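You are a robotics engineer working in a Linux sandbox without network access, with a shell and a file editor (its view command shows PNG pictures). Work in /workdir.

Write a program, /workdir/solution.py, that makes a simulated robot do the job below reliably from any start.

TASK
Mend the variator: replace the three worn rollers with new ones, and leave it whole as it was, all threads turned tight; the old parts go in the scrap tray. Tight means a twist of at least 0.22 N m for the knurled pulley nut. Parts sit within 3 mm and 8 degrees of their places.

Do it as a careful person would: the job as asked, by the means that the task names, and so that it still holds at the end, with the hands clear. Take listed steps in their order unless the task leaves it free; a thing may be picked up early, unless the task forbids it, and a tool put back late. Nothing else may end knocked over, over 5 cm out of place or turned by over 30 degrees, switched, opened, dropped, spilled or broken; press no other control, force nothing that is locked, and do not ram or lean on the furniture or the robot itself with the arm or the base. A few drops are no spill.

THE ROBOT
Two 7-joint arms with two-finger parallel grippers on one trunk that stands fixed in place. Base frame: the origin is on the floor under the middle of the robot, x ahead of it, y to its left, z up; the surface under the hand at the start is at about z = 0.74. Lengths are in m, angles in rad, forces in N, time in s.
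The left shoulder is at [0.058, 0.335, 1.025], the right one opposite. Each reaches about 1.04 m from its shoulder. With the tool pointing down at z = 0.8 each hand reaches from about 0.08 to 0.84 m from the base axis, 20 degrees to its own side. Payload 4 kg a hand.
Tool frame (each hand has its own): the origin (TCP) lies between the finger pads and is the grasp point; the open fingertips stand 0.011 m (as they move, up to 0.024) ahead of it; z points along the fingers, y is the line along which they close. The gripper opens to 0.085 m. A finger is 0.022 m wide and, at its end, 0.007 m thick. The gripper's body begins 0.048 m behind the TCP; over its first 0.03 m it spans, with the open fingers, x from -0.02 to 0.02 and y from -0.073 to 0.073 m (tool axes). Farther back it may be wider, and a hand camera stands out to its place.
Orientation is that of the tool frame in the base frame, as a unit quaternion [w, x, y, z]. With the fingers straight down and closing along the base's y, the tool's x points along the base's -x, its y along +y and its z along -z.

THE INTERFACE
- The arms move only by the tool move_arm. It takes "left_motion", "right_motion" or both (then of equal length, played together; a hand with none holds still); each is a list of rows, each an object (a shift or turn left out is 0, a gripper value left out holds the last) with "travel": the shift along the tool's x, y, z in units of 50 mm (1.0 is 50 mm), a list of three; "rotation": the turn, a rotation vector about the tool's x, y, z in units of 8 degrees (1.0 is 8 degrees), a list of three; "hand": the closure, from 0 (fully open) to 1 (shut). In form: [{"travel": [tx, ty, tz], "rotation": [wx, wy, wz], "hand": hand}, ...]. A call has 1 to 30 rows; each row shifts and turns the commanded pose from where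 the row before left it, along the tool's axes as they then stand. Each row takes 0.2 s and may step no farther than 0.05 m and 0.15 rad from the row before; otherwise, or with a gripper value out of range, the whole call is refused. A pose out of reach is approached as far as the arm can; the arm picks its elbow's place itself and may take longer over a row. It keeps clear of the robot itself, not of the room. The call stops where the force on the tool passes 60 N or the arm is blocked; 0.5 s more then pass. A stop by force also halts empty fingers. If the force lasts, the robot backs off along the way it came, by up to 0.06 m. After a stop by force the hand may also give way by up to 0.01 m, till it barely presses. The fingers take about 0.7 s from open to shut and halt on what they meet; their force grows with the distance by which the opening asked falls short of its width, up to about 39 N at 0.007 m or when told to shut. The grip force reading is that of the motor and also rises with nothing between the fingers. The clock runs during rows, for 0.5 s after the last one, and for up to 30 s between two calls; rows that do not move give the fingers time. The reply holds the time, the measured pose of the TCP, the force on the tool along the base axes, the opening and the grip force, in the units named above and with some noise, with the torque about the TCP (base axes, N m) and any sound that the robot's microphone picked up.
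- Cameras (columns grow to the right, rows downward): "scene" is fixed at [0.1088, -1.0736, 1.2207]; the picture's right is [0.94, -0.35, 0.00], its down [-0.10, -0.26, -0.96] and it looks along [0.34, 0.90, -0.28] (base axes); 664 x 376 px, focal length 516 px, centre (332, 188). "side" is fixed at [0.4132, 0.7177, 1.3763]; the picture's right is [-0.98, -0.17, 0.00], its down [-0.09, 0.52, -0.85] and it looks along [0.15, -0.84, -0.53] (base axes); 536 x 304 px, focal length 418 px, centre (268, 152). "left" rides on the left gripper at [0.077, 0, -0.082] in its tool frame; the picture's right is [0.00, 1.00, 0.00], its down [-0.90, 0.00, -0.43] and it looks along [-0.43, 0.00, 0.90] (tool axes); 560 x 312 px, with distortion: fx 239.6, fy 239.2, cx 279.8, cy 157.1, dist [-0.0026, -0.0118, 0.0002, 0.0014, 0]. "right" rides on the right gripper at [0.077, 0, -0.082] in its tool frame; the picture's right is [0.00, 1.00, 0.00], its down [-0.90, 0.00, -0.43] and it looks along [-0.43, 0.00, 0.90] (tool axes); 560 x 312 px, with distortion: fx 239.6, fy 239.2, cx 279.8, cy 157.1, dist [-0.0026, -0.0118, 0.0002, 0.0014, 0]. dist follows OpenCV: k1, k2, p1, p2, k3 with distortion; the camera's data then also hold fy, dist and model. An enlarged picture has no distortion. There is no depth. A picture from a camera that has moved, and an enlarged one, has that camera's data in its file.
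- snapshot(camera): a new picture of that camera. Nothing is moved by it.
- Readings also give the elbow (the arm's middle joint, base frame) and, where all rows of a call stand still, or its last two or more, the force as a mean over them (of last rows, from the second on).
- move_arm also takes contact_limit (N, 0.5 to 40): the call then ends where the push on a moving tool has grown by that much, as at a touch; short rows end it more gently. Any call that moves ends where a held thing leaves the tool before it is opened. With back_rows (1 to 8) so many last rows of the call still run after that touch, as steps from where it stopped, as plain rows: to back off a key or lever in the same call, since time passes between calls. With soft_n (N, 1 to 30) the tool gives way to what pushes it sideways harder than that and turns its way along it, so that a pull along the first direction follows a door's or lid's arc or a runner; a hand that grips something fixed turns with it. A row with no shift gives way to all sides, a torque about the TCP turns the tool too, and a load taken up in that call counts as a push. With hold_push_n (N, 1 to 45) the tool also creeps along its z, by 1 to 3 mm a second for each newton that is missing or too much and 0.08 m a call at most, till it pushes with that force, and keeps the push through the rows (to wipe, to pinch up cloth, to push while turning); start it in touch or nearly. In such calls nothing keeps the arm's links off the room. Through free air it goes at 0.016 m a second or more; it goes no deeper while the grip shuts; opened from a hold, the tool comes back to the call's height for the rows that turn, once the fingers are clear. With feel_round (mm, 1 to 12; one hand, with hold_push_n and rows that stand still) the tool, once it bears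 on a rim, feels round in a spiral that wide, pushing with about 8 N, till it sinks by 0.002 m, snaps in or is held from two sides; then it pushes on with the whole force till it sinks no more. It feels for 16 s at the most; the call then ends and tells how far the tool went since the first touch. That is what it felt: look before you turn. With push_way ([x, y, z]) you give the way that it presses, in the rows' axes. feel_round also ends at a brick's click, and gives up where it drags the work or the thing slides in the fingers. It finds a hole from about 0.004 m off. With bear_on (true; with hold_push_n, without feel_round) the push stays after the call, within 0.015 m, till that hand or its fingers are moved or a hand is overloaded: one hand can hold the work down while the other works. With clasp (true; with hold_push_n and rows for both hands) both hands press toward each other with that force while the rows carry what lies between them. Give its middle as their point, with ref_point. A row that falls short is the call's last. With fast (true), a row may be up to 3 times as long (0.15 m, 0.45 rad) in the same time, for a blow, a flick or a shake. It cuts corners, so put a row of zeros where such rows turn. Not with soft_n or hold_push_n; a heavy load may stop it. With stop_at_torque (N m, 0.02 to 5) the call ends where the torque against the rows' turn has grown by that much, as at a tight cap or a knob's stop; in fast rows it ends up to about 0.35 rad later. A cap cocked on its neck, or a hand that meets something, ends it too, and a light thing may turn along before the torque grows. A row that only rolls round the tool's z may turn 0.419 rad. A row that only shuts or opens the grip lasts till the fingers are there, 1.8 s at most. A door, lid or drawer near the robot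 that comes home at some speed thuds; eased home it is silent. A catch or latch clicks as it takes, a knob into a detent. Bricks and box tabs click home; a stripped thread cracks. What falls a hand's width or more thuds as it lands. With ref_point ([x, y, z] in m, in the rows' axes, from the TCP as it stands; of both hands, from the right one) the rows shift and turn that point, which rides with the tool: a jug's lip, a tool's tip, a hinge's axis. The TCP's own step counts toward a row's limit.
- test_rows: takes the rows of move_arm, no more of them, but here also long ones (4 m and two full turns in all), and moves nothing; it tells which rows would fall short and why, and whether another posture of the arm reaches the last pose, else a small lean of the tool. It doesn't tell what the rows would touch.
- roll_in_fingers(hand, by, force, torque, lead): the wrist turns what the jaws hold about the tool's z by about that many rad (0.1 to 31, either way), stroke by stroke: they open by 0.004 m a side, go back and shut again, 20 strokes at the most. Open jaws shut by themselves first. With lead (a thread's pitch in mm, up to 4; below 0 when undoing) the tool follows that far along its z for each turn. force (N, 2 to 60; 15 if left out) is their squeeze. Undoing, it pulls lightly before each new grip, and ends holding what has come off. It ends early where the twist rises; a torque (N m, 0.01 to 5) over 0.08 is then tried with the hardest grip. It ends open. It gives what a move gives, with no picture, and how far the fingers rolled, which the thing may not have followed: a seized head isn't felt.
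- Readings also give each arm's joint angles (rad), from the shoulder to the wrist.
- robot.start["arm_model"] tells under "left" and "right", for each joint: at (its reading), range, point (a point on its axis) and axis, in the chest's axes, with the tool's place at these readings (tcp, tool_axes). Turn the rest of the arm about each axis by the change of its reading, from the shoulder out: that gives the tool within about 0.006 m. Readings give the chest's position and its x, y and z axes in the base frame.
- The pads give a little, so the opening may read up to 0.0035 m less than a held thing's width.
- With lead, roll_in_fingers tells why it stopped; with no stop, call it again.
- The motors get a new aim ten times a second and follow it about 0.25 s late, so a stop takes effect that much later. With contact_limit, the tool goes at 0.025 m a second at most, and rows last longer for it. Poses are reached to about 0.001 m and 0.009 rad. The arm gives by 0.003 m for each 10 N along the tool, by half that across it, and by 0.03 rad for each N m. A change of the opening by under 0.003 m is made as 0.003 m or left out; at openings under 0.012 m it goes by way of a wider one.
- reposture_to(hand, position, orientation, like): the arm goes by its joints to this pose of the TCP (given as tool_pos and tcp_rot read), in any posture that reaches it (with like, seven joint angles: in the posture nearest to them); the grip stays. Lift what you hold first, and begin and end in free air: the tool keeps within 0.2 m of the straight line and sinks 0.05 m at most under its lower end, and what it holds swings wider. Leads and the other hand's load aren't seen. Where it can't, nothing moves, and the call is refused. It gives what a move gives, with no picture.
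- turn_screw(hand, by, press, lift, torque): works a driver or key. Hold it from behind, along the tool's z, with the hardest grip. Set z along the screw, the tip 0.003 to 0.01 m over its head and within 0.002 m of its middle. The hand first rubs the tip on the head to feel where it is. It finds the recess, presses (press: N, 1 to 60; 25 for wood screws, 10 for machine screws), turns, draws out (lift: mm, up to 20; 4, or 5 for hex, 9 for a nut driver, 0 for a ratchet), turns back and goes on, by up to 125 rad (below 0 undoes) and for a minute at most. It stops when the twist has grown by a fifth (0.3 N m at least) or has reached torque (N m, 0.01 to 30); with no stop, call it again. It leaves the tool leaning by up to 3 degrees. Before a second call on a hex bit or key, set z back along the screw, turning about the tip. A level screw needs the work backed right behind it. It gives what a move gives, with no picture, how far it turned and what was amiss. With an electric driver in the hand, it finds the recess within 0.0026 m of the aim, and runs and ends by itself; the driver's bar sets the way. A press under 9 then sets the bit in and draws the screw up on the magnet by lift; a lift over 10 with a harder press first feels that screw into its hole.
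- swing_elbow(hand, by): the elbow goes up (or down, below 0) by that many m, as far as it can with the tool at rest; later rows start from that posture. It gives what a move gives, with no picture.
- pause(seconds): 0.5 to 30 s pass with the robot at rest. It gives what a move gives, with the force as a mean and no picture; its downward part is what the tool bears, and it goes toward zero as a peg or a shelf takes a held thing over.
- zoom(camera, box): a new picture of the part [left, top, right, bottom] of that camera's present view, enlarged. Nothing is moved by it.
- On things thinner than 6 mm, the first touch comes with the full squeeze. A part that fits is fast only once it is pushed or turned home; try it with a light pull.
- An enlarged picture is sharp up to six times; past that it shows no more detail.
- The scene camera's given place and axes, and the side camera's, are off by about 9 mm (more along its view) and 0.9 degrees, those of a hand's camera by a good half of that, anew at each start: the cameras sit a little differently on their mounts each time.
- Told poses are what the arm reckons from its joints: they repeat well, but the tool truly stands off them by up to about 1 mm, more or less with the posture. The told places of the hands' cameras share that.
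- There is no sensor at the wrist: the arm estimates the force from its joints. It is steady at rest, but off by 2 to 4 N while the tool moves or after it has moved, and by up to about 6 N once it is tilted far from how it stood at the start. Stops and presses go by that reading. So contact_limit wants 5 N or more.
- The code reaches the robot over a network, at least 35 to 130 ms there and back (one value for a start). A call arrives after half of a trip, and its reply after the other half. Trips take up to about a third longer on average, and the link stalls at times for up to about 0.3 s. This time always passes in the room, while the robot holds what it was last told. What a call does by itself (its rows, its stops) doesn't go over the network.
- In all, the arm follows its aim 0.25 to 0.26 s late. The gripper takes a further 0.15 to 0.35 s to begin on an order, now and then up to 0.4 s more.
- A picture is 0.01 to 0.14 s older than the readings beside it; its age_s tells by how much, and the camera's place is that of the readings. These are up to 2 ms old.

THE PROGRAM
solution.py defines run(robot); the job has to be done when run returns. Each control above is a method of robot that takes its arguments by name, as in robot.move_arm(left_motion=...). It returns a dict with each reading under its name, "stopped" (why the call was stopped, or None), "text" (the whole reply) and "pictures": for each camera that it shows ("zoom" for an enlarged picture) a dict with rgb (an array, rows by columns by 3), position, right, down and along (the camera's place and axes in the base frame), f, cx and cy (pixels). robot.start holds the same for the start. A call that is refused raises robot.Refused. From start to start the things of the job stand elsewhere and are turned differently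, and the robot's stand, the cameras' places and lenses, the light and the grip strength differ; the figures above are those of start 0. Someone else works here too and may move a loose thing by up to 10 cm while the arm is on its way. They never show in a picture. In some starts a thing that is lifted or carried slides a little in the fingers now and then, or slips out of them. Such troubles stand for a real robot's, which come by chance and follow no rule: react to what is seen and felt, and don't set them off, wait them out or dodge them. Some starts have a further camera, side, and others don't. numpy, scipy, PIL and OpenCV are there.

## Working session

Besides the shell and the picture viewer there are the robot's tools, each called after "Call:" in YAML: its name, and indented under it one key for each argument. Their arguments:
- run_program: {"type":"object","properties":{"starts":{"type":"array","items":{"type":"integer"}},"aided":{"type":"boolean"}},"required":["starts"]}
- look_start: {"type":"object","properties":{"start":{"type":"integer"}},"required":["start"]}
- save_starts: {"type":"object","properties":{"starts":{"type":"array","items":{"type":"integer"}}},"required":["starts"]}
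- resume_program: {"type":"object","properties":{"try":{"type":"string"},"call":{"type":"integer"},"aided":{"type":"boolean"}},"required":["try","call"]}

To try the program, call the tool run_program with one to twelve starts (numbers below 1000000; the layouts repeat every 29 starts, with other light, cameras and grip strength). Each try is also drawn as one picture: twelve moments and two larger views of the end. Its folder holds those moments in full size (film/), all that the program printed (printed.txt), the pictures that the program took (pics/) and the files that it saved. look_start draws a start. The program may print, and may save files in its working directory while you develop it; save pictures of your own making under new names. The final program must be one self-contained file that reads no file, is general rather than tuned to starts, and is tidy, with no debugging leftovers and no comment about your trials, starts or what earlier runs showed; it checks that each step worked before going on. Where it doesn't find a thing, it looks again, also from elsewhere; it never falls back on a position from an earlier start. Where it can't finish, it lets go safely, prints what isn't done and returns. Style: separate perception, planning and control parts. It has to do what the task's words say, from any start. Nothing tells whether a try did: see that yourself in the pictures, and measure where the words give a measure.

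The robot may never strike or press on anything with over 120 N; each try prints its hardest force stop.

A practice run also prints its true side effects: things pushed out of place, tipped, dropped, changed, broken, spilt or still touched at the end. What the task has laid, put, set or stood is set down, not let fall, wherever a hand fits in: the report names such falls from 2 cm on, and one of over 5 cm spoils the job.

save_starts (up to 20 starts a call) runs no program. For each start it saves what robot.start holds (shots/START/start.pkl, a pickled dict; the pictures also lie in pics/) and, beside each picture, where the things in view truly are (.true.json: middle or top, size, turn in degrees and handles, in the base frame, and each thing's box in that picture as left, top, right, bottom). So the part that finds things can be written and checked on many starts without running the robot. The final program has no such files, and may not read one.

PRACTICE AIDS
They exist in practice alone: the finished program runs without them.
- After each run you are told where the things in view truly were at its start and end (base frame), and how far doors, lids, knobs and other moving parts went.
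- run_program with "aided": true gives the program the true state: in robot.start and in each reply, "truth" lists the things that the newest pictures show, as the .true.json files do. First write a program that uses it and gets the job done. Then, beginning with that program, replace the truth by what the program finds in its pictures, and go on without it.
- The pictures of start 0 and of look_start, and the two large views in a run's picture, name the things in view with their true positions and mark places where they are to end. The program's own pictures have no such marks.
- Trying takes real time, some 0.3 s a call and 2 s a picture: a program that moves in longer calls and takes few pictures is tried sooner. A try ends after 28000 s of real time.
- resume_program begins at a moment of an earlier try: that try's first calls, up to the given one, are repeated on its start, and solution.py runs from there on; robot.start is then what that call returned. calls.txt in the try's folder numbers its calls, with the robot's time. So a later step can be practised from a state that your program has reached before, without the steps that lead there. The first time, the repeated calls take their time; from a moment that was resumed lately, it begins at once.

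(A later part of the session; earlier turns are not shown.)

```bash
cd /workdir; sed -n 271,520p src/e_job.py; cat src/z_dev.py; cat dv.py lg.sh build.sh
```

```text
        """Looks at how the part sits in the fingers."""
        held = hand.held
        pose = locate_held(held, hand.look(hand.tool(held.pose.p), SIZE[held.kind] + 0.008, at_load=True))
        if pose is None:
            self.misfit = held
        else:
            held.pose = pose

    def put_down(self, hand, pose, ground):
        """Sets the held part down at a tool pose, after a look at whether that place is still free."""
        held, rest = hand.held, pose @ hand.held.pose
        hand.travel(pose.shifted(HOVER * UP))
        floor = np.array([*rest.p[:2], self.scene.bench_z + TRAY_FLOOR * (ground == "tray")])
        if not ground_shows(hand.look(), ground, floor, SIZE[held.kind] + 0.004):
            self.inspect(hand, floor, SURVEY_DISTANCE)
            raise Trouble(f"the place for the {held.kind} is not free")
        self.check_hold(hand)
        pose = Pose(rest.p - pose.R @ held.pose.p, pose.R)
        hand.slide(pose.shifted(0.012 * UP))
        hand.touch(pose.shifted(-0.004 * UP))
        self.scene.parts.append(Part(held.kind, Pose(rest.p, hand.tool.R @ held.pose.R)))
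        hand.open(hand.opening + 0.009)
        hand.back_off()

    def put_aside(self, hand):
        self.put_down(hand, hand.plan.free_spot(hand.held, hand.tool, hand.opening + 0.009, self.hand.reach), "bench")
        if hand is self.helper:
            self.rest(hand)

    def put_in_tray(self):
        hand = self.hand
        self.put_down(hand, hand.plan.tray_spot(hand.held, hand.tool, hand.opening + 0.009), "tray")
        self.look_in_tray()

    def look_in_tray(self):
        self.inspect(self.hand, self.scene.tray.p, 0.24)
        self.tray_checked = self.tight

    def insert(self, goal, entry, slack, nudges):
        """Lowers the held part home. If it lands on an edge, it is lifted and tried a little to the side."""
        hand = self.hand
        for nudge in nudges:
            aim = goal.nudged(np.array(nudge, float), goal.R)
            hand.arrive(aim.shifted(entry * UP))
            hand.touch(hand.tool.shifted((goal.p[2] - 0.002 - hand.tool.p[2]) * UP))
            if hand.tool.p[2] - goal.p[2] < slack:
                return
        self.misfit, self.channels_checked = hand.held, False
        raise Trouble(f"the {hand.held.kind} does not go in")

    # ---- Nut and plate

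    def over_axis(self, kind):
        """The grasp on the seated nut or plate."""
        seat = self.scene.seat(kind)
        return flat_grasp(Part(kind, seat), self.hand.reach.facing(seat.p))

    def hover_over_nut(self):
        """Brings the open hand over the nut on its stud. Gives the nut."""
        hand, scene = self.hand, self.scene
        grasp = self.over_axis("nut")
        hand.open(grasp.opening)
        hand.travel(grasp.hover)
        pose = nut_on_stud(hand.look(scene.seat("nut").p, 0.035), scene.seat("nut"))
        if pose is None:
            scene.fitted.remove("nut")
            raise Trouble("the nut is not on its stud")
        return Part("nut", pose)

    def spin_nut(self, nut, angle, torque):
        """Turns the nut. The arm rolls about the told tool, so that is what is set on the stud's axis."""
        hand = self.hand
        hand.arrive(flat_grasp(nut, hand.tool.yaw + np.pi).tool @ Pose(hand.eye.fingers.p * [1, 1, 0]))
        return hand.spin(angle, torque)

    def take_off_nut(self):
        hand, scene = self.hand, self.scene
        if self.nut_seat_z is None:
            hand.travel(self.over_axis("nut").hover)
            scene.variator = self.sight_in(scene.seat("plate").p, 0.075)
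            self.nut_seat_z = self.hover_over_nut().pose.p[2]
        for _ in range(6):
            if "come off" in self.spin_nut(self.hover_over_nut(), -18, 1.0):
                seat = scene.seat("nut")
                pose = nut_on_stud(hand.look(seat(0.015 * UP), 0.035), seat) or seat.shifted(0.013 * UP)
                hand.grip(Part("nut", pose), WIDTH["nut"])
                scene.fitted.remove("nut")
                hand.back_off(0.025)
                return
            hand.back_off(0.02)
        raise Trouble("the nut does not come off")

    def take_off_plate(self):
        hand, scene = self.hand, self.scene
        grasp = self.over_axis("plate")
        hand.open(grasp.opening)
        hand.travel(grasp.hover)
        hand.close_in(grasp, Part("plate", scene.seat("plate")))
        scene.fitted.remove("plate")
        self.channels_checked = False
        if hand.touch(hand.tool.shifted(0.045 * UP), 0.004):
            raise Trouble("the plate sticks")

    def take_flat(self, part):
        """Picks the nut or the plate up so that the hand is turned midway when it is put on."""
        hand, seat = self.hand, self.scene.seat(part.kind)
        hand.open(WIDTH[part.kind] + 0.013)
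        self.measure(hand, part)
        yaw = hand.reach.facing(part.pose.p)
        if part.kind == "plate":
            yaw = hand.reach.facing(seat.p) + wrapped(part.pose.yaw - seat.yaw, 2 * np.pi / 3)
        self.take(hand, part, flat_grasp(part, yaw))

    def seat_plate(self):
        hand, scene = self.hand, self.scene
        seat, grasp = scene.seat("plate"), self.over_axis("plate")
        hand.travel(grasp.hover)
        self.check_hold(hand)
        yaw = (hand.tool @ hand.held.pose).yaw
        home = Pose.upright(seat.p, yaw + wrapped(seat.yaw - yaw, 2 * np.pi / 3))
        self.insert(home @ hand.held.pose.inverse(), 0.034, 0.002, PLATE_NUDGES)
        hand.open(grasp.opening)
        scene.fitted.append("plate")
        hand.back_off()
        self.sight_in(seat.p, 0.075)

    def start_nut(self):
        hand, scene = self.hand, self.scene
        grasp = self.over_axis("nut")
        hand.travel(grasp.hover)
        self.check_hold(hand)
        start = Pose.upright(scene.seat("nut")(THREAD_LENGTH * UP), (hand.tool @ hand.held.pose).yaw)
        self.insert(start @ hand.held.pose.inverse(), 0.009, 0.0025, NUT_NUDGES)
        hand.open(grasp.opening)
        scene.fitted.append("nut")
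        hand.back_off(0.02)

    def tighten_nut(self):
        hand, twisted = self.hand, False
        for _ in range(9):
            nut = self.hover_over_nut()
            if twisted and nut.pose.p[2] < self.nut_seat_z + 0.0008:
                self.tight = True
                return
            twisted = "torque" in self.spin_nut(nut, 18, TIGHTENING_TORQUE)
            hand.back_off(0.02)
        raise Trouble("the nut does not run down tight")

    # ---- Rollers

    def look_in_channels(self):
        """Checks what the channels hold. Till one has been emptied, what is not yellow is worn."""
        scene = self.scene
        seen = slot_contents(self.two_views(self.hand, scene.variator(SLOT_Z * UP), 0.07), scene.variator)
        if seen.count("sound roller") != 3:
            raise Trouble("the channels do not look as they should")
        before, lost = scene.channels or ["worn roller"] * 6, "worn roller" in self.missing()
        scene.channels = [now if now in ("sound roller", "new roller") or lost and was is None
                          else was if was == "worn roller" else None for now, was in zip(seen, before)]
        self.channels_checked = True

    def over_channel(self, index):
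        """Brings the hand over a channel. Gives the roller's place there, as seen from here, and the grasp."""
        hand, scene = self.hand, self.scene
        hand.travel(hand.plan.slot_grasp(scene.slot(index)).hover)
        slot = self.sight_in(scene.slot(index).p, 0.045) @ scene.variator.inverse() @ scene.slot(index)
        return slot, hand.plan.slot_grasp(slot)

    def take_out_roller(self, index):
        hand, scene = self.hand, self.scene
        hand.open(hand.plan.slot_grasp(scene.slot(index)).opening)
        slot, grasp = self.over_channel(index)
        hand.close_in(grasp, Part("worn roller", slot))
        scene.channels[index] = None
        hand.slide(hand.tool.shifted(HOVER * UP))

    def take_stray(self, roller):
        self.hand.open(0.03)
        self.measure(self.hand, roller)
        self.take_anyhow(roller)

    def take_anyhow(self, roller):
        """Picks a roller up in any way, with whichever hand reaches it, to be set down elsewhere."""
        able = [(hand.plan.any_grasp(roller), hand) for hand in (self.hand, self.helper)]
        able = [(grasp.tool.tilt + 0.5 * (hand is self.helper), hand) for grasp, hand in able if grasp]
        if not able:
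            raise Trouble(f"a {roller.kind} cannot be gripped")
        hand = min(able, key=lambda choice: choice[0])[1]
        if hand is self.helper:
            self.rest(self.hand)
            if not hand.eye.calibrated:
                self.calibrate(hand)
            self.measure(hand, roller)
        grasp = hand.plan.any_grasp(roller)
        if grasp is None:
            raise Trouble(f"a {roller.kind} cannot be gripped")
        self.take(hand, roller, grasp)
        self.misfit = hand.held

    def take_new_roller(self, index):
        hand, scene = self.hand, self.scene
        offset = hand.plan.slot_grasp(scene.slot(index)).tool.local(scene.slot(index).p)[0]
        roller = min(scene.loose("new roller"), key=lambda part: apart(part.pose.p, hand.reach.shoulder))
        hand.open(0.03)
        self.measure(hand, roller)
        grasp = hand.plan.ends_grasp(roller, offset)
        if grasp is None:
            self.take_anyhow(roller)
        else:
            self.take(hand, roller, grasp)

    def seat_roller(self, index):
        hand, scene = self.hand, self.scene
        slot, grasp = self.over_channel(index)
        self.check_hold(hand)
        slid = hand.held.pose.p - grasp.tool.local(slot.p)
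        if hand.held is self.misfit or abs(slid[0]) > 0.0018 or not -0.004 < slid[2] < 0.006:
            self.misfit = hand.held
            return
        self.insert(grasp.tool @ Pose(-slid), 0.013, 0.004, ROLLER_NUDGES)
        hand.open(grasp.opening)
        scene.channels[index] = "new roller"
        self.channels_checked = not self.renewed
        hand.back_off()


def run(robot):
    job = Job(robot)
    trouble = job.run()
    job.withdraw()
    if trouble:
        print(f"Not done: {'; '.join(job.undone())}. Reason: {trouble}.")
# ---- development tracing ----
import pickle as _pickle, time as _time, traceback as _tb, functools as _ft
np.set_printoptions(precision=4, suppress=True, linewidth=200)
STOP_AFTER = None
_S = {"t": 0.0, "depth": 0, "truth": {}, "n": 0, "job": None, "views": [], "brief": []}
_LOG = open("log.txt", "w")
EXPERIMENT = None


def _fmt(x):
    if isinstance(x, Pose):
        return f"P({x.p[0]:.4f},{x.p[1]:.4f},{x.p[2]:.4f}|y{np.degrees(x.yaw):.1f} zaxis{np.round(x.R[:, 2], 3)})"
    if isinstance(x, Part):
        return f"{x.kind}:{_fmt(x.pose)}"
    if isinstance(x, Hand):
        return x.side
    if isinstance(x, Grasp):
        return f"G({_fmt(x.tool)} o{x.opening:.3f} w{x.width:.3f})"
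    if isinstance(x, View):
        return f"V{getattr(x, 'number', '?')}"
    if isinstance(x, (float, np.floating)):
        return f"{x:.4f}"
    if isinstance(x, (list, tuple)):
        return "[" + ", ".join(_fmt(v) for v in x[:6]) + "]"
    if callable(x) or isinstance(x, (Job, Planner, Outline, Scene)):
        return "."
    return str(x)


def _log(*a):
    _LOG.write((f"{_S['t']:6.1f} #{_S['n']:<4d}" + " " * _S["depth"] + " ".join(map(str, a))).replace(" zaxis[0. 0. 1.]", "").replace(" zaxis[ 0.  0. -1.]", "").replace(" -> None", "") + "\n")
    _LOG.flush()
    if a[0] in ("!! TROUBLE", "CRASH", "END"):
        _S["brief"].append(f"{_S['t']:.0f}s " + " ".join(map(str, a)).replace("!! TROUBLE ", "")[-200:])


def _trace(owner, name, enter=True, after=None):
    fn = owner[name] if isinstance(owner, dict) else getattr(owner, name)

    @_ft.wraps(fn)
    def wrapper(*a, **k):
        args = " ".join(s for s in map(_fmt, a) if s != ".")
        if enter:
            _log(name, args)
        _S["depth"] += 1
        t0 = _time.process_time()
        try:
            out = fn(*a, **k)
        except Trouble as e:
            if not getattr(e, "logged", False):
                _log("!! TROUBLE", name, e)
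                e.logged = True
            raise
        finally:
            _S["depth"] -= 1
        if not enter:
            _log(name, args, "->", _fmt(out), after(out, *a) if after else "", f"({_time.process_time() - t0:.1f}s)")
        elif out is not None or after:
            _log(name, "->", _fmt(out), after(out, *a) if after else "")
        if name == STOP_AFTER:
            raise SystemExit
        return out
    if isinstance(owner, dict):
        owner[name] = wrapper
    else:
        setattr(owner, name, wrapper)


_TRUE = {"new roller": "blue roller", "worn roller": "worn roller", "nut": "knurled pulley nut", "plate": "ramp plate"}


def _true(kind, p):
    c = [t for t in _S["truth"].get(_TRUE[kind], [])]
    if not c:
        return ""
    t = min(c, key=lambda t: np.linalg.norm(np.array(t["centre"]) - p))
    dz = {"nut": 0.007, "plate": 0.0085}.get(kind, 0)
    return f"TRUE err_mm {np.round((p + dz * UP - t['centre']) * 1000, 1)} yaw {t['yaw']} tilt {t['tilt']}"


class _Spy:
    def __init__(self, robot):
        self._r = robot

    def __getattr__(self, name):
        a = getattr(self._r, name)
        if name in ("start", "Refused") or not callable(a):
            return a

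        def call(**k):
            r = a(**k)
            _S["n"] += 1
            _S["t"] = r.get("time", _S["t"])
            if "truth" in r:
                _S["truth"] = {}
                for t in r["truth"]:
                    if "centre" in t:
                        _S["truth"].setdefault(t["name"], []).append(t)
            extra = [l for l in r["text"].split("\n") if name != "zoom"
                     and not l.startswith(("left_", "right_", "chest", "time", "truth")) and "joints allow" not in l and "as much as was asked" not in l]
            if extra:
                _log("  >>", name, extra)
            if name == "zoom":
                _S["last_pic"] = r["pictures"]["zoom"]
            return r
        return call


_look = Hand.look


def _look2(self, *a, **k):
    v = _look(self, *a, **k)
    v.number = _S["n"]
    _S["views"].append(dict(n=_S["n"], side=self.side, opening=self.opening, held=self.held and (self.held.kind, self.held.pose.p, self.held.pose.R),
                            error=(self.eye.error.p, self.eye.error.R), fingers=self.eye.fingers.p, cal=self.eye.calibrated, truth=_S["truth"]))
    return v


Hand.look = _look2
_h = lambda out, h, *a: f"at {_fmt(h.tool)} tw{h.twist:.2f}/{h.reach.twist(h.tool):.2f} o{h.opening:.4f} F{h.readings[h.side + '_contact_force']}"
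for _n in [n for n in vars(Job) if not n.startswith("_") and n not in ("run", "renewed", "over_axis", "missing", "next_step", "step_with", "undone")]:
    _trace(Job, _n)
_trace(Hand, "travel", False, _h)
_play, _arrive = Hand.play, Hand.arrive


def _play2(self, poses, **k):
    out = _play(self, poses, **k)
    _S.setdefault("errs", []).append(np.round(poses[-1].local(self.tool.p) * 1000, 1) if poses else None)
    return out


def _arrive2(self, goal, *a):
    _S["errs"] = []
    _arrive(self, goal, *a)
    _log("arrive", _fmt(goal), "errs", *_S["errs"])


Hand.play, Hand.arrive = _play2, _arrive2
for _n in ("grip", "spin", "straighten"):
    _trace(Hand, _n, False, _h)
_trace(Hand, "touch", False, lambda o, h, g, *a: f"err_mm {np.round(g.local(h.tool.p) * 1000, 1)} F{h.readings[h.side + '_contact_force']}")
_G = globals()
_trace(_G, "spot_variator", False)
_trace(_G, "sight_variator", False, lambda o, v, ol, g: f"agree {agreement([v], ol, o):.2f}")
_trace(_G, "calibrate", False, lambda o, vs, ol, ss: f"eye {vs[0].eye.error.p * 1000} {rotation_vector(vs[0].eye.error.R)} " + _true("nut", o[0].p + NUT_SEAT * UP))
_trace(_G, "nut_on_stud", False, lambda o, v, s: f"agree {agreement([v], NUT_OUTLINE, o):.2f} " + _true("nut", o.p) if o else "")
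_trace(_G, "locate", False, lambda o, p, *a: _true(p.kind, o.p) if o else "")
_trace(_G, "locate_again", False, lambda o, p, *a: _true(p.kind, o.p) if o else "")
_trace(_G, "locate_held", False, lambda o, p, v: _true(p.kind, v.tool(o.p)) if o else "")
_trace(_G, "slot_contents", False)
_trace(_G, "sight_fingers", False)
_trace(_G, "spot_flat", False)
_trace(_G, "ground_shows", False)
_trace(Scene, "note", False, lambda o, s, v, *a: f"tray {_fmt(s.tray)} leaflet {s.leaflet and _fmt(s.leaflet.pose(-s.leaflet.half * [1, 0, 1]))} " + " ".join(f"{p.kind[0:3]}{np.round(p.pose.p[:2], 3)}" for p in s.parts))
_run, _init = run, Job.__init__


def _init2(self, robot):
    _init(self, robot)
    _S["job"] = self


Job.__init__ = _init2


def run(robot):
    try:
        (EXPERIMENT or _run)(_Spy(robot))
        _log("END")
    except SystemExit:
        _log("STOPPED EARLY")
    except Exception:
        _log("CRASH", _tb.format_exc())
    job = _S["job"]
    s = job.scene
    cv2.imwrite("map.png", np.stack([s.bare, s.seen, s.cradles], -1).astype(np.uint8) * 255)
    _pickle.dump(dict(views=_S["views"], eyes={h.side: dict(mount=(h.eye.told_mount.p, h.eye.told_mount.R), colour=h.eye.bench_colour, f=h.eye.f, centre=h.eye.centre, size=h.eye.size) for h in job.hands},
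                      variator=s.variator and (s.variator.p, s.variator.R)), open("views.pkl", "wb"))
    print("; ".join(_S["brief"][:5] + _S["brief"][5:][-3:]))
# offline access to the views of a dev run
import pickle, json, sys
from mont import mont
exec(open('/workdir/src/a_geom.py').read()+open('/workdir/src/b_percep.py').read()+open('/workdir/src/c_plan.py').read())
np.set_printoptions(precision=4,suppress=True,linewidth=170)
class Run:
    def __init__(s,d):
        s.d='/workdir/runs/'+d; s.k=pickle.load(open(s.d+'/views.pkl','rb')); s.meta={v['n']:v for v in s.k['views']}
        s.eyes={}
        import glob; s.files=dict(zip([v['n'] for v in s.k['views']],sorted(glob.glob(s.d+'/pics/*_zoom.png'),key=lambda f:int(f.split('/')[-1].split('_')[0]))))
        for side,e in s.k['eyes'].items():
            eye=Eye.__new__(Eye); eye.told_mount=Pose(*e['mount']); eye.bench_colour=e['colour']; eye.f=e['f']; eye.centre=e['centre']; eye.size=e['size']; eye.calibrated=True
            last=[v for v in s.k['views'] if v['side']==side][-1]; eye.error=Pose(*last['error']); eye.fingers=Pose(last.get('fingers',[0,0,0])); s.eyes[side]=eye
        s.variator=Pose(*s.k['variator']) if s.k['variator'] else None
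    def pic(s,n):
        j=json.load(open(s.files[n][:-3]+'json')); j=j.get('camera',j)
        p={k:(np.array(v) if isinstance(v,list) else v) for k,v in j.items()}; p['rgb']=cv2.imread(s.files[n])[...,::-1]; return p
    def view(s,n):
        m=s.meta[n]; p=s.pic(n); v=View(p,s.eyes[m['side']],m['opening']); v.rgb=p['rgb']; v.n=n; v.truth=m['truth']
        v.held=m['held'] and Part(m['held'][0],Pose(*m['held'][1:])); return v
def draw(v,outline=None,pose=None,k=2,solids=()):
    im=cv2.resize(v.rgb[...,::-1].copy(),None,fx=k,fy=k,interpolation=cv2.INTER_CUBIC)
    if outline is not None:
        e=find_edges(v,outline,pose,3); px=v.project(pose(e[0])); err=((px-e[1])*e[2]).sum(1)
        tol=max(1.0,0.0004/v.pixel_size(pose.p))
        for p,g,x in zip(px,e[3],err): cv2.circle(im,tuple(((p+.5)*k-.5).round().astype(int).tolist()),1,(0,255,0) if g and abs(x)<tol else (0,0,255) if g else (255,0,255),-1)
    for so in solids: cv2.polylines(im,[cv2.convexHull(((v.project(so.corners())+.5)*k-.5).round().astype(np.int32))],True,(0,255,255),1)
    cv2.putText(im,str(v.n),(3,14),0,.5,(0,255,255),1)
    return im
#!/bin/bash
# lg.sh run from to [pattern]
awk -v a=$2 -v b=$3 '$1+0>=a && $1+0<=b' runs/$1/log.txt | grep -E "${4:-.}" | sed -E 's/ zaxis\[[^]]*\]//g; s/ \([0-9.]+s\)//; s/  +/ /g; s/ left//; s/0\.([0-9]{3})/.\1/g' | cut -c1-${W:-170}
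#!/bin/bash
cd /workdir
out=${2:-solution.py}
{ cat src/a_geom.py; echo; cat src/b_percep.py; echo; cat src/c_plan.py; echo; echo; cat src/d_control.py; echo; cat src/e_job.py; if [ "$1" = dev ]; then echo; echo; cat src/z_dev.py; fi; } > $out
python3 -m py_compile $out
```

```bash
cd /workdir; ls runs | tail -8; W=260 ./lg.sh 013_start14 60 420 "spin|>>|nut_on|grip|take_off|TROUBLE" | head -60
```

```text
012_start27
012_start28
012_start6
012_start9
013_start0
013_start14
013_start22
013_start23
 124.5 #37 >> roll_in_fingers ['fingers rolled: -12.566', 'strokes: 5']
 124.5 #37 spin -18 1.0000 -> at P(.6608,.1093,.8605|y158.8) tw5.98/6.26 o.0475 F[-1.2, 0.4, -0.7]
 124.5 #37 spin_nut -> 
 132.6 #41 nut_on_stud V41 P(.6612,.1096,.8315|y-0.0) -> P(.6612,.1096,.8340|y-0.0) agree 0.97 TRUE err_mm [ 1.2 -0.4 1. ] yaw -89.0 tilt 0
 132.6 #41 spin_nut nut:P(.6612,.1096,.8340|y-0.0) -18 1.0000
 197.4 #43 >> roll_in_fingers ['fingers rolled: -12.566', 'strokes: 5']
 197.4 #43 spin -18 1.0000 -> at P(.6599,.1099,.8637|y160.0) tw6.02/0.00 o.0480 F[-1.3, -0.1, 0.8]
 197.4 #43 spin_nut -> 
 205.5 #47 nut_on_stud V47 P(.6612,.1096,.8315|y-0.0) -> P(.6612,.1096,.8369|y-0.0) agree 0.99 TRUE err_mm [ 1.2 -0.4 0.9] yaw -88.0 tilt 0
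 205.5 #47 spin_nut nut:P(.6612,.1096,.8369|y-0.0) -18 1.0000
 273.1 #51 >> roll_in_fingers ['fingers rolled: -12.566', 'strokes: 5']
 273.1 #51 spin -18 1.0000 -> at P(.6601,.1098,.8657|y159.5) tw6.01/6.28 o.0480 F[-1.4, -0.2, 0.7]
 273.1 #51 spin_nut -> 
 281.2 #55 nut_on_stud V55 P(.6612,.1096,.8315|y-0.0) -> P(.6612,.1096,.8396|y-0.0) agree 1.00 TRUE err_mm [ 1.2 -0.4 1.6] yaw -88.0 tilt 0
 281.2 #55 spin_nut nut:P(.6612,.1096,.8396|y-0.0) -18 1.0000
 294.4 #58 >> roll_in_fingers ['fingers rolled: -2.967', 'strokes: 2', 'stopped: it has come off its thread and is still held']
 294.4 #58 spin -18 1.0000 -> it has come off its thread and is still held at P(.6596,.1096,.8707|y149.7) tw5.85/6.11 o.0316 F[-1.5, -0.6, 0.0]
 294.4 #58 spin_nut -> it has come off its thread and is still held 
 294.4 #59 nut_on_stud V59 P(.6612,.1096,.8315|y-0.0) -> P(.6612,.1096,.8458|y-0.0) agree 0.93 TRUE err_mm [ 1.2 -0.4 1.8] yaw 82.0 tilt 0
 295.7 #60 grip nut:P(.6612,.1096,.8458|y-0.0) .0336 at P(.6595,.1096,.8704|y149.7) tw5.85/6.11 o.0316 F[-1.5, -0.6, -0.2]
 313.6 #71 take_off_plate 
 323.7 #77 grip plate:P(.6612,.1096,.8145|y-0.0) .0314 at P(.6615,.1094,.8440|y-20.0) tw3.21/3.15 o.0295 F[-1.3, 0.2, 0.4]
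 368.4 #102 grip worn roller:P(.6935,.1283,.8019|y120.0) .0180 at P(.6909,.1274,.8258|y29.9) tw3.94/3.97 o.0180 F[-2.2, 1.8, 0.0]
 395.7 #119 grip worn roller:P(.6285,.1287,.8019|y-120.0) .0180 at P(.6308,.1273,.8258|y-29.8) tw3.02/2.96 o.0180 F[-0.3, 0.3, -1.2]
```

```bash
cd /workdir; W=230 ./lg.sh 013_start22 60 900 "spin |>>|nut_on|grip|take_off|TROUBLE|END" | head -60
```

```text
 115.7 #35 >> roll_in_fingers ['fingers rolled: -12.566', 'strokes: 5']
 115.7 #35 spin -18 1.0000 -> at P(.6091,.0589,.8607|y153.4) tw5.95/0.00 o.0486 F[1.5, 0.6, -1.8]
 124.4 #39 nut_on_stud V39 P(.6101,.0591,.8304|y-0.3) -> P(.6101,.0591,.8333|y-0.3) agree 0.99 TRUE err_mm [ 0.1 -0.9 0.3] yaw -94.0 tilt 0
 194.8 #44 >> roll_in_fingers ['fingers rolled: -12.566', 'strokes: 5']
 194.8 #44 spin -18 1.0000 -> at P(.6090,.0585,.8626|y153.5) tw5.97/0.01 o.0479 F[1.8, -1.8, -1.7]
 203.0 #48 nut_on_stud V48 P(.6101,.0591,.8304|y-0.3) -> P(.6101,.0591,.8356|y-0.3) agree 0.99 TRUE err_mm [ 0.1 -0.9 -0.4] yaw -94.0 tilt 0
 267.9 #50 >> roll_in_fingers ['fingers rolled: -12.566', 'strokes: 5']
 267.9 #50 spin -18 1.0000 -> at P(.6093,.0589,.8642|y153.0) tw5.95/6.27 o.0479 F[0.4, 1.5, -1.5]
 276.2 #54 nut_on_stud V54 P(.6101,.0591,.8304|y-0.3) -> P(.6101,.0591,.8381|y-0.3) agree 1.00 TRUE err_mm [ 0.1 -0.9 0.1] yaw -95.0 tilt 0
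 292.9 #59 >> roll_in_fingers ['fingers rolled: -3.142', 'strokes: 2', 'stopped: it has come off its thread and is still held']
 292.9 #59 spin -18 1.0000 -> it has come off its thread and is still held at P(.6089,.0586,.8695|y153.4) tw5.96/0.00 o.0311 F[1.9, -0.1, -2.3]
 292.9 #60 nut_on_stud V60 P(.6101,.0591,.8304|y-0.3) -> P(.6101,.0591,.8447|y-0.3) agree 0.60 TRUE err_mm [ 0.1 -0.9 1.7] yaw 86.0 tilt 0
 294.3 #61 grip nut:P(.6101,.0591,.8447|y-0.3) .0336 at P(.6089,.0587,.8693|y153.4) tw5.96/0.00 o.0311 F[2.0, 0.0, -2.2]
 295.9 #62 !! TROUBLE put_aside there is no free spot for the nut
 295.9 #62 !! TROUBLE put_aside there is no free spot for the nut
 295.9 #62 !! TROUBLE put_aside there is no free spot for the nut
 295.9 #62 !! TROUBLE put_aside there is no free spot for the nut
 295.9 #62 !! TROUBLE put_aside there is no free spot for the nut
 295.9 #62 !! TROUBLE put_aside there is no free spot for the nut
 295.9 #62 !! TROUBLE put_aside there is no free spot for the nut
 295.9 #62 !! TROUBLE put_aside there is no free spot for the nut
 295.9 #62 !! TROUBLE put_aside there is no free spot for the nut
 327.4 #63 END
```

```bash
cd /workdir; W=330 ./lg.sh 013_start22 0 60 "note|calibrate|survey" | tail -8;  W=250 ./lg.sh 013_start22 292 330 | head -20; python3 - <<'E'
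import cv2,numpy as np
m=cv2.imread('runs/013_start22/map.png'); print(m.shape, (m[...,0]>0).sum())
E
```

```text
 27.0 #13 calibrate [V5, V7, V9, V11, V13] [P(.6100,.0528,.7439|y0.2), P(.6136,.0636,.7434|y0.3), P(.6051,.0616,.7437|y0.3), P(.6148,.0624,.7436|y0.2), P(.6110,.0531,.7436|y0.2)] -> [P(.6101,.0589,.7394|y-0.2), .8842] eye [3.3988 1.5795 5.0266] [.0025 .0054 0.01 ] TRUE err_mm [ 0.1 -1.1 -0.6] yaw -90.0 tilt 0
 29.7 #15 calibrate -> P(.6101,.0589,.7394|y-0.2) 
 29.7 #15 survey 
 31.6 #17 note V17 [new roller] tray None leaflet [.8199 .0699 .7394] new[.501 .161] new[.747 .074]
 34.0 #19 note V19 [new roller] tray None leaflet [.8199 .0699 .7394] new[.501 .161] new[.747 .074]
 36.3 #21 note V21 [new roller] tray P(.6465,-.1679,.7394|y89.8) leaflet [.8199 .0699 .7394] new[.501 .161] new[.747 .074]
 39.1 #23 note V23 [new roller] tray P(.6465,-.1679,.7394|y89.8) leaflet [.8199 .0699 .7394] new[.501 .161] new[.747 .074]
 42.3 #25 note V25 [new roller] tray P(.6465,-.1679,.7394|y89.8) leaflet [.8199 .0699 .7394] new[.501 .161] new[.747 .074] new[ .406 -.166]
 292.9 #59 >> roll_in_fingers ['fingers rolled: -3.142', 'strokes: 2', 'stopped: it has come off its thread and is still held']
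 292.9 #59 spin -18 1.0000 -> it has come off its thread and is still held at P(.6089,.0586,.8695|y153.4) tw5.96/0.00 o.0311 F[1.9, -0.1, -2.3]
 292.9 #59 spin_nut -> it has come off its thread and is still held 
 292.9 #60 nut_on_stud V60 P(.6101,.0591,.8304|y-0.3) -> P(.6101,.0591,.8447|y-0.3) agree 0.60 TRUE err_mm [ 0.1 -0.9 1.7] yaw 86.0 tilt 0
 294.3 #61 grip nut:P(.6101,.0591,.8447|y-0.3) .0336 at P(.6089,.0587,.8693|y153.4) tw5.96/0.00 o.0311 F[2.0, 0.0, -2.2]
 295.9 #62 put_aside
 295.9 #62 !! TROUBLE put_aside there is no free spot for the nut
 295.9 #62 recover 
 295.9 #62 straighten right at P(.4597,-.4755,1.0241|y91.9) tw5.04/5.09 o.0851 F[-0.4, -0.9, 0.9]
 295.9 #62 rest right
 295.9 #62 put_aside
 295.9 #62 !! TROUBLE put_aside there is no free spot for the nut
 295.9 #62 recover 
 295.9 #62 straighten right at P(.4597,-.4755,1.0241|y91.9) tw5.04/5.09 o.0851 F[-0.4, -0.9, 0.9]
 295.9 #62 rest right
 295.9 #62 put_aside
 295.9 #62 !! TROUBLE put_aside there is no free spot for the nut
 295.9 #62 recover 
 295.9 #62 straighten right at P(.4597,-.4755,1.0241|y91.9) tw5.04/5.09 o.0851 F[-0.4, -0.9, 0.9]
 295.9 #62 rest right
(250, 400, 3) 27231
```

```bash
cd /workdir; ls runs/013_start0 | head -20; cat runs/013_start0/printed.txt | cut -c1-900; W=200 ./lg.sh 013_start0 0 3000 "TROUBLE|>>" | cut -c1-200 | grep -v "fingers rolled" | head -50
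```

```text
calls.txt
film
film.png
log.txt
map.png
pics
printed.txt
solution.py
views.pkl
534s take_off_nut the nut does not come off; 1073s take_off_nut the nut does not come off; 1535s travel the new roller slipped out of the fingers; 1994s END
 533.6 #72 !! TROUBLE take_off_nut the nut does not come off
1072.6 #120 !! TROUBLE take_off_nut the nut does not come off
1534.1 #242 >> move_arm ['stopped in row 5 (left hand): the held thing the tool; the commanded pose is now the measured one']
1535.1 #243 !! TROUBLE travel the new roller slipped out of the fingers
```

```bash
cd /workdir; W=200 ./lg.sh 013_start0 60 1200 "spin |>>|nut_on|grip|take_off|TROUBLE" | cut -c1-170 | awk 'NR<=16 || NR>40' | head -44
```

```text
 112.2 #33 >> roll_in_fingers ['fingers rolled: -12.392', 'strokes: 5']
 112.2 #33 spin -18 1.0000 -> at P(.6601,.0599,.8598|y145.7) tw5.90/6.11 o.0476 F[0.5, -1.4, 1.2]
 119.9 #37 nut_on_stud V37 P(.6605,.0599,.8295|y0.1) -> P(.6605,.0599,.8320|y0.1) agree 0.97 TRUE err_mm [ 0.5 -0.1 -1. ] yaw -102.0 tilt 0
 187.5 #40 >> roll_in_fingers ['fingers rolled: -12.392', 'strokes: 5']
 187.5 #40 spin -18 1.0000 -> at P(.6602,.0594,.8614|y145.7) tw5.90/6.12 o.0496 F[-0.1, -0.3, 0.0]
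 195.3 #44 nut_on_stud V44 P(.6605,.0599,.8295|y0.1) -> P(.6605,.0599,.8348|y0.1) agree 0.95 TRUE err_mm [ 0.5 -0.1 -1.2] yaw -102.0 tilt 0
 260.7 #46 >> roll_in_fingers ['fingers rolled: -12.392', 'strokes: 5']
 260.7 #46 spin -18 1.0000 -> at P(.6607,.0595,.8647|y145.1) tw5.89/6.10 o.0496 F[-0.3, -1.7, 0.7]
 268.4 #50 nut_on_stud V50 P(.6605,.0599,.8295|y0.1) -> P(.6605,.0599,.8373|y0.1) agree 0.94 TRUE err_mm [ 0.5 -0.1 -0.7] yaw -103.0 tilt 0
 348.1 #53 >> roll_in_fingers ['fingers rolled: -12.392', 'strokes: 5']
 348.1 #53 spin -18 1.0000 -> at P(.6603,.0595,.8668|y145.2) tw5.89/6.11 o.0500 F[0.5, -1.2, 0.3]
 356.3 #57 nut_on_stud V57 P(.6605,.0599,.8295|y0.1) -> P(.6605,.0599,.8374|y0.1) agree 0.93 TRUE err_mm [ 0.5 -0.1 -0.6] yaw 77.0 tilt 0
 439.9 #62 >> roll_in_fingers ['fingers rolled: -12.392', 'strokes: 5']
 439.9 #62 spin -18 1.0000 -> at P(.6622,.0583,.8671|y145.4) tw5.90/6.11 o.0500 F[0.0, -0.7, 0.0]
 448.2 #66 nut_on_stud V66 P(.6605,.0599,.8295|y0.1) -> P(.6605,.0599,.8374|y0.1) agree 0.97 TRUE err_mm [ 0.5 -0.1 -0.6] yaw 78.0 tilt 0
 532.1 #71 >> roll_in_fingers ['fingers rolled: -12.392', 'strokes: 5']
1162.3 #128 >> roll_in_fingers ['fingers rolled: -12.392', 'strokes: 5']
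1162.3 #128 spin -18 1.0000 -> at P(.6605,.0598,.8663|y145.3) tw5.90/6.11 o.0496 F[0.1, -0.6, 0.6]
1170.0 #132 nut_on_stud V132 P(.6605,.0599,.8295|y0.1) -> P(.6605,.0599,.8374|y0.1) agree 0.95 TRUE err_mm [ 0.5 -0.1 -0.6] yaw 78.0 tilt 0
```

```bash
cd /workdir; W=210 ./lg.sh 013_start14 400 3000 "seat_plate|insert|arrive|touch|locate_held|TROUBLE|locate " | grep -A28 "seat_plate" | head -60
```

```text
 679.8 #302 seat_plate 
 683.7 #304 locate_held plate:P(.0005,.0004,.0285|y-20.3) V304 -> P(-.0017,.0000,.0275|y-19.7) TRUE err_mm [ 1. -0.5 0.8] yaw -88.0 tilt 0
 683.7 #304 insert P(.6626,.1091,.8421|y-19.7) .0340 .0020 [[0, 0, 0, 0, 0, 0], [0, 0, 0, 0, 0, .0150], [0, 0, 0, 0, 0, -.0150], [.0010, 0, 0, 0, 0, 0], [-.0010, 0, 0, 0, 0, 0], [0, 0, 0, 0, 0, .0350]]
 685.2 #305 arrive P(.6626,.1091,.8761|y-19.7) errs [ 0.1 -0.2 0.7]
 692.5 #309 touch P(.6628,.1093,.8401|y-19.5) -> True err_mm [ 0.3 -0.3 -17.6] F[-1.7, 1.4, -0.8]
 698.5 #313 arrive P(.6626,.1091,.8761|y-20.6) errs [-0.8 -0.1 0.4] [ 0.4 -0.2 0.1] [ 0. 0.3 -0.2] [ 0.1 -0.1 -0.5]
 706.0 #317 touch P(.6627,.1092,.8401|y-21.0) -> True err_mm [ 0.6 0.2 -18.1] F[-0.9, 0.4, -2.3]
 711.8 #321 arrive P(.6626,.1091,.8761|y-18.9) errs [-0.8 0.3 1. ] [ 0.5 0.1 -0.9] [-0.1 -0.5 0.3] [ 0.1 -0.1 -0.8]
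 719.3 #325 touch P(.6627,.1092,.8401|y-18.6) -> True err_mm [ 0.7 -0. -18. ] F[-2.1, -0.1, -2.0]
 725.2 #329 arrive P(.6635,.1088,.8761|y-19.7) errs [-0.7 0. 0.1] [ 0.6 -0.2 0.6] [-0.7 -0.2 -0.4] [0.4 0.4 0.7]
 730.9 #333 touch P(.6638,.1083,.8401|y-19.7) -> True err_mm [ 0.4 -0. -32. ] F[-2.6, 1.3, -1.7]
 736.5 #337 arrive P(.6616,.1095,.8761|y-19.7) errs [-0.3 0.2 0.7] [ 0.4 -0. -0.4] [ 0.1 -0.5 -0.5] [-0.4 0.4 0.5]
 744.4 #341 touch P(.6611,.1092,.8401|y-19.7) -> True err_mm [ 0. -0.5 -11.1] F[-0.5, 0.7, -2.2]
 747.6 #343 arrive P(.6626,.1091,.8761|y-21.7) errs [-0.1 0.4 0.7] [0.1 0.2 0. ]
 755.1 #347 touch P(.6626,.1089,.8401|y-21.9) -> True err_mm [ 0.6 -0.7 -18.1] F[-0.9, 1.4, -1.5]
 760.9 #351 arrive P(.6626,.1091,.8761|y-17.7) errs [-0.3 0.5 0.6] [-0.4 -0.5 0.1] [ 0.5 0.8 -0.3] [-0.6 -0.4 0. ]
 768.4 #355 touch P(.6621,.1097,.8401|y-17.7) -> True err_mm [ 1.2 -0. -18.1] F[0.2, 0.7, -3.5]
 768.4 #355 !! TROUBLE insert the plate does not go in
 773.6 #359 locate_held plate:P(-.0017,.0000,.0275|y-19.7) V359 -> P(-.0016,.0000,.0276|y-19.6) TRUE err_mm [ 0.8 -0.1 1.2] yaw -116.0 tilt 1
 781.9 #364 touch P(.4689,.0470,.7641|y-47.7) -> True err_mm [ 0. 0. -5.6] F[-2.8, 1.5, -2.2]
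 799.9 #377 locate plate:P(.4680,.0480,.7405|y-28.1) [V375, V377] .7405 -> P(.4699,.0462,.7404|y-25.4) TRUE err_mm [ 0.9 -0.8 0.9] yaw -115.0 tilt 0
 805.9 #381 arrive P(.4694,.0467,.7939|y-45.4) errs [-0.3 0.6 1. ] [ 0.3 -0.5 -0.3]
 808.2 #382 touch P(.4694,.0467,.7689|y-45.4) .0030 -> False err_mm [ 0.1 0.3 -0.4] F[-1.1, 1.0, -0.4]
 811.5 #384 seat_plate 
 815.2 #386 locate_held plate:P(-.0002,-.0002,.0292|y-19.9) V386 -> P(-.0019,.0000,.0280|y-19.4) TRUE err_mm [1. 0.4 1.3] yaw -88.0 tilt 0
 815.2 #386 insert P(.6628,.1090,.8425|y-19.4) .0340 .0020 [[0, 0, 0, 0, 0, 0], [0, 0, 0, 0, 0, .0150], [0, 0, 0, 0, 0, -.0150], [.0010, 0, 0, 0, 0, 0], [-.0010, 0, 0, 0, 0, 0], [0, 0, 0, 0, 0, .0350]]
 820.7 #390 arrive P(.6628,.1090,.8765|y-19.4) errs [0.6 0.5 0.3] [-0.5 0.2 0.2] [ 0.8 -0. -0.2] [-0.5 0.3 -0. ]
 828.5 #394 touch P(.6622,.1089,.8405|y-19.3) -> True err_mm [ 0.6 -0.2 -18. ] F[-2.8, 1.4, -2.9]
 834.2 #398 arrive P(.6628,.1090,.8765|y-20.3) errs [ 0.1 -0.5 0.6] [-0.2 0.7 0.2] [-0.1 -0.5 -0.1] [-0.4 0.2 0.3]
 841.9 #402 touch P(.6624,.1090,.8405|y-20.3) -> True err_mm [ -0.2 -0.2 -17.3] F[-1.2, 1.6, -2.2]
 847.8 #406 arrive P(.6628,.1090,.8765|y-18.6) errs [0.8 0.5 0.4] [-0.6 0.2 -0.1] [ 0.6 -0.6 0.2] [-1. 0.7 0.6]
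 855.5 #410 touch P(.6615,.1087,.8405|y-18.5) -> True err_mm [ 1.7 -0.6 -17.9] F[-1.6, 1.5, -3.0]
 858.8 #412 arrive P(.6637,.1087,.8765|y-19.4) errs [-1. -0.4 0.2] [-0.1 0.2 0.8]
 866.5 #416 touch P(.6636,.1086,.8405|y-19.5) -> True err_mm [ -0.2 0.1 -17.9] F[-1.2, 1.1, -2.7]
 872.5 #420 arrive P(.6618,.1094,.8765|y-19.4) errs [0.2 0.3 0.1] [ 0.9 -0.5 0.3] [-0.9 0.2 0.3] [ 0.9 -0.2 -0.5]
 880.0 #424 touch P(.6628,.1093,.8405|y-19.5) -> True err_mm [ -0.1 -0.3 -17.5] F[-1.8, 1.7, -2.5]
 886.0 #428 arrive P(.6628,.1090,.8765|y-21.4) errs [0.1 0.5 0.1] [-0.1 0.3 -0. ] [-0.9 -0. 0.2] [ 0.8 -0.6 -0.5]
 892.6 #432 touch P(.6637,.1093,.8405|y-21.4) -> True err_mm [ 0.1 0. -23.5] F[-1.5, 0.5, -1.2]
 898.7 #436 arrive P(.6628,.1090,.8765|y-17.4) errs [-0.6 0.5 -0. ] [ 0.9 -0.2 0.3] [-0.4 0.6 0.4] [-0.1 -0.5 -0.1]
 905.8 #440 touch P(.6628,.1096,.8405|y-17.2) -> True err_mm [ 0.8 -0.2 -23.6] F[-0.2, 0.4, -3.7]
 905.8 #440 !! TROUBLE insert the plate does not go in
 911.1 #444 locate_held plate:P(-.0019,.0000,.0280|y-19.4) V444 
 918.7 #449 touch P(.4691,-.1133,.7645|y-47.2) -> True err_mm [ 0.7 0.3 -10.9] F[-1.5, 0.5, -2.9]
 936.6 #462 locate plate:P(.4680,-.1120,.7405|y-27.9) [V460, V462] .7405 -> P(.4700,-.1143,.7405|y-24.8) TRUE err_mm [ 1. -0.3 1. ] yaw -115.0 tilt 0
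 940.7 #465 arrive P(.4698,-.1138,.7939|y-44.7) errs [-0.1 -0.1 -0.4]
 943.1 #466 touch P(.4698,-.1138,.7689|y-44.7) .0030 -> False err_mm [ 0.1 -0.2 0.1] F[-1.8, 1.5, 0.5]
 947.9 #468 seat_plate 
 952.0 #470 locate_held plate:P(-.0008,-.0000,.0280|y-20.0) V470 -> P(-.0016,-.0000,.0266|y-19.6) TRUE err_mm [ 1. -0.7 1. ] yaw -88.0 tilt 0
 952.0 #470 insert P(.6624,.1092,.8412|y-19.6) .0340 .0020 [[0, 0, 0, 0, 0, 0], [0, 0, 0, 0, 0, .0150], [0, 0, 0, 0, 0, -.0150], [.0010, 0, 0, 0, 0, 0], [-.0010, 0, 0, 0, 0, 0], [0, 0, 0, 0, 0, .0350]]
 953.6 #471 arrive P(.6624,.1092,.8752|y-19.6) errs [-0.2 -0. 0.3]
 961.1 #475 touch P(.6623,.1093,.8392|y-19.6) -> True err_mm [ 1.1 -0. -17.7] F[-1.9, 1.7, -2.6]
 967.0 #479 arrive P(.6624,.1092,.8752|y-20.5) errs [-1.4 -0. -0.5] [ 0.3 -0. 0.6] [ 0.4 -0.1 -0.1] [-0.1 -0.1 -0.1]
 974.6 #483 touch P(.6624,.1093,.8392|y-20.1) -> True err_mm [ 0.7 0.7 -17.9] F[-0.8, 1.8, -2.1]
 976.5 #484 arrive P(.6624,.1092,.8752|y-18.7) errs [-0. -0.2 0.4]
 983.8 #488 touch P(.6625,.1094,.8392|y-19.1) -> True err_mm [ 0.5 -0.4 -17.8] F[-1.1, 1.0, -1.6]
 987.1 #490 arrive P(.6634,.1089,.8752|y-19.6) errs [-0.3 -0.1 0.7] [-0.2 -0.1 -0.6]
 994.6 #494 touch P(.6633,.1090,.8392|y-19.6) -> True err_mm [ -0.1 0. -18.1] F[-0.8, 0.4, -0.7]
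1000.4 #498 arrive P(.6615,.1095,.8752|y-19.6) errs [ 0.7 -0.1 0. ] [-0.3 0.1 -0.1] [0.1 0.5 0.7] [-0.9 -0.5 0.3]
1008.6 #502 touch P(.6608,.1103,.8392|y-19.6) -> True err_mm [ 0.4 0.3 -11. ] F[-2.2, 1.2, -3.3]
1014.6 #506 arrive P(.6624,.1092,.8752|y-21.6) errs [ 0.4 -0.8 0.3] [ 0.4 0.8 -0.1] [-0.4 -0.5 -0.2] [0.4 0.5 0.7]
```

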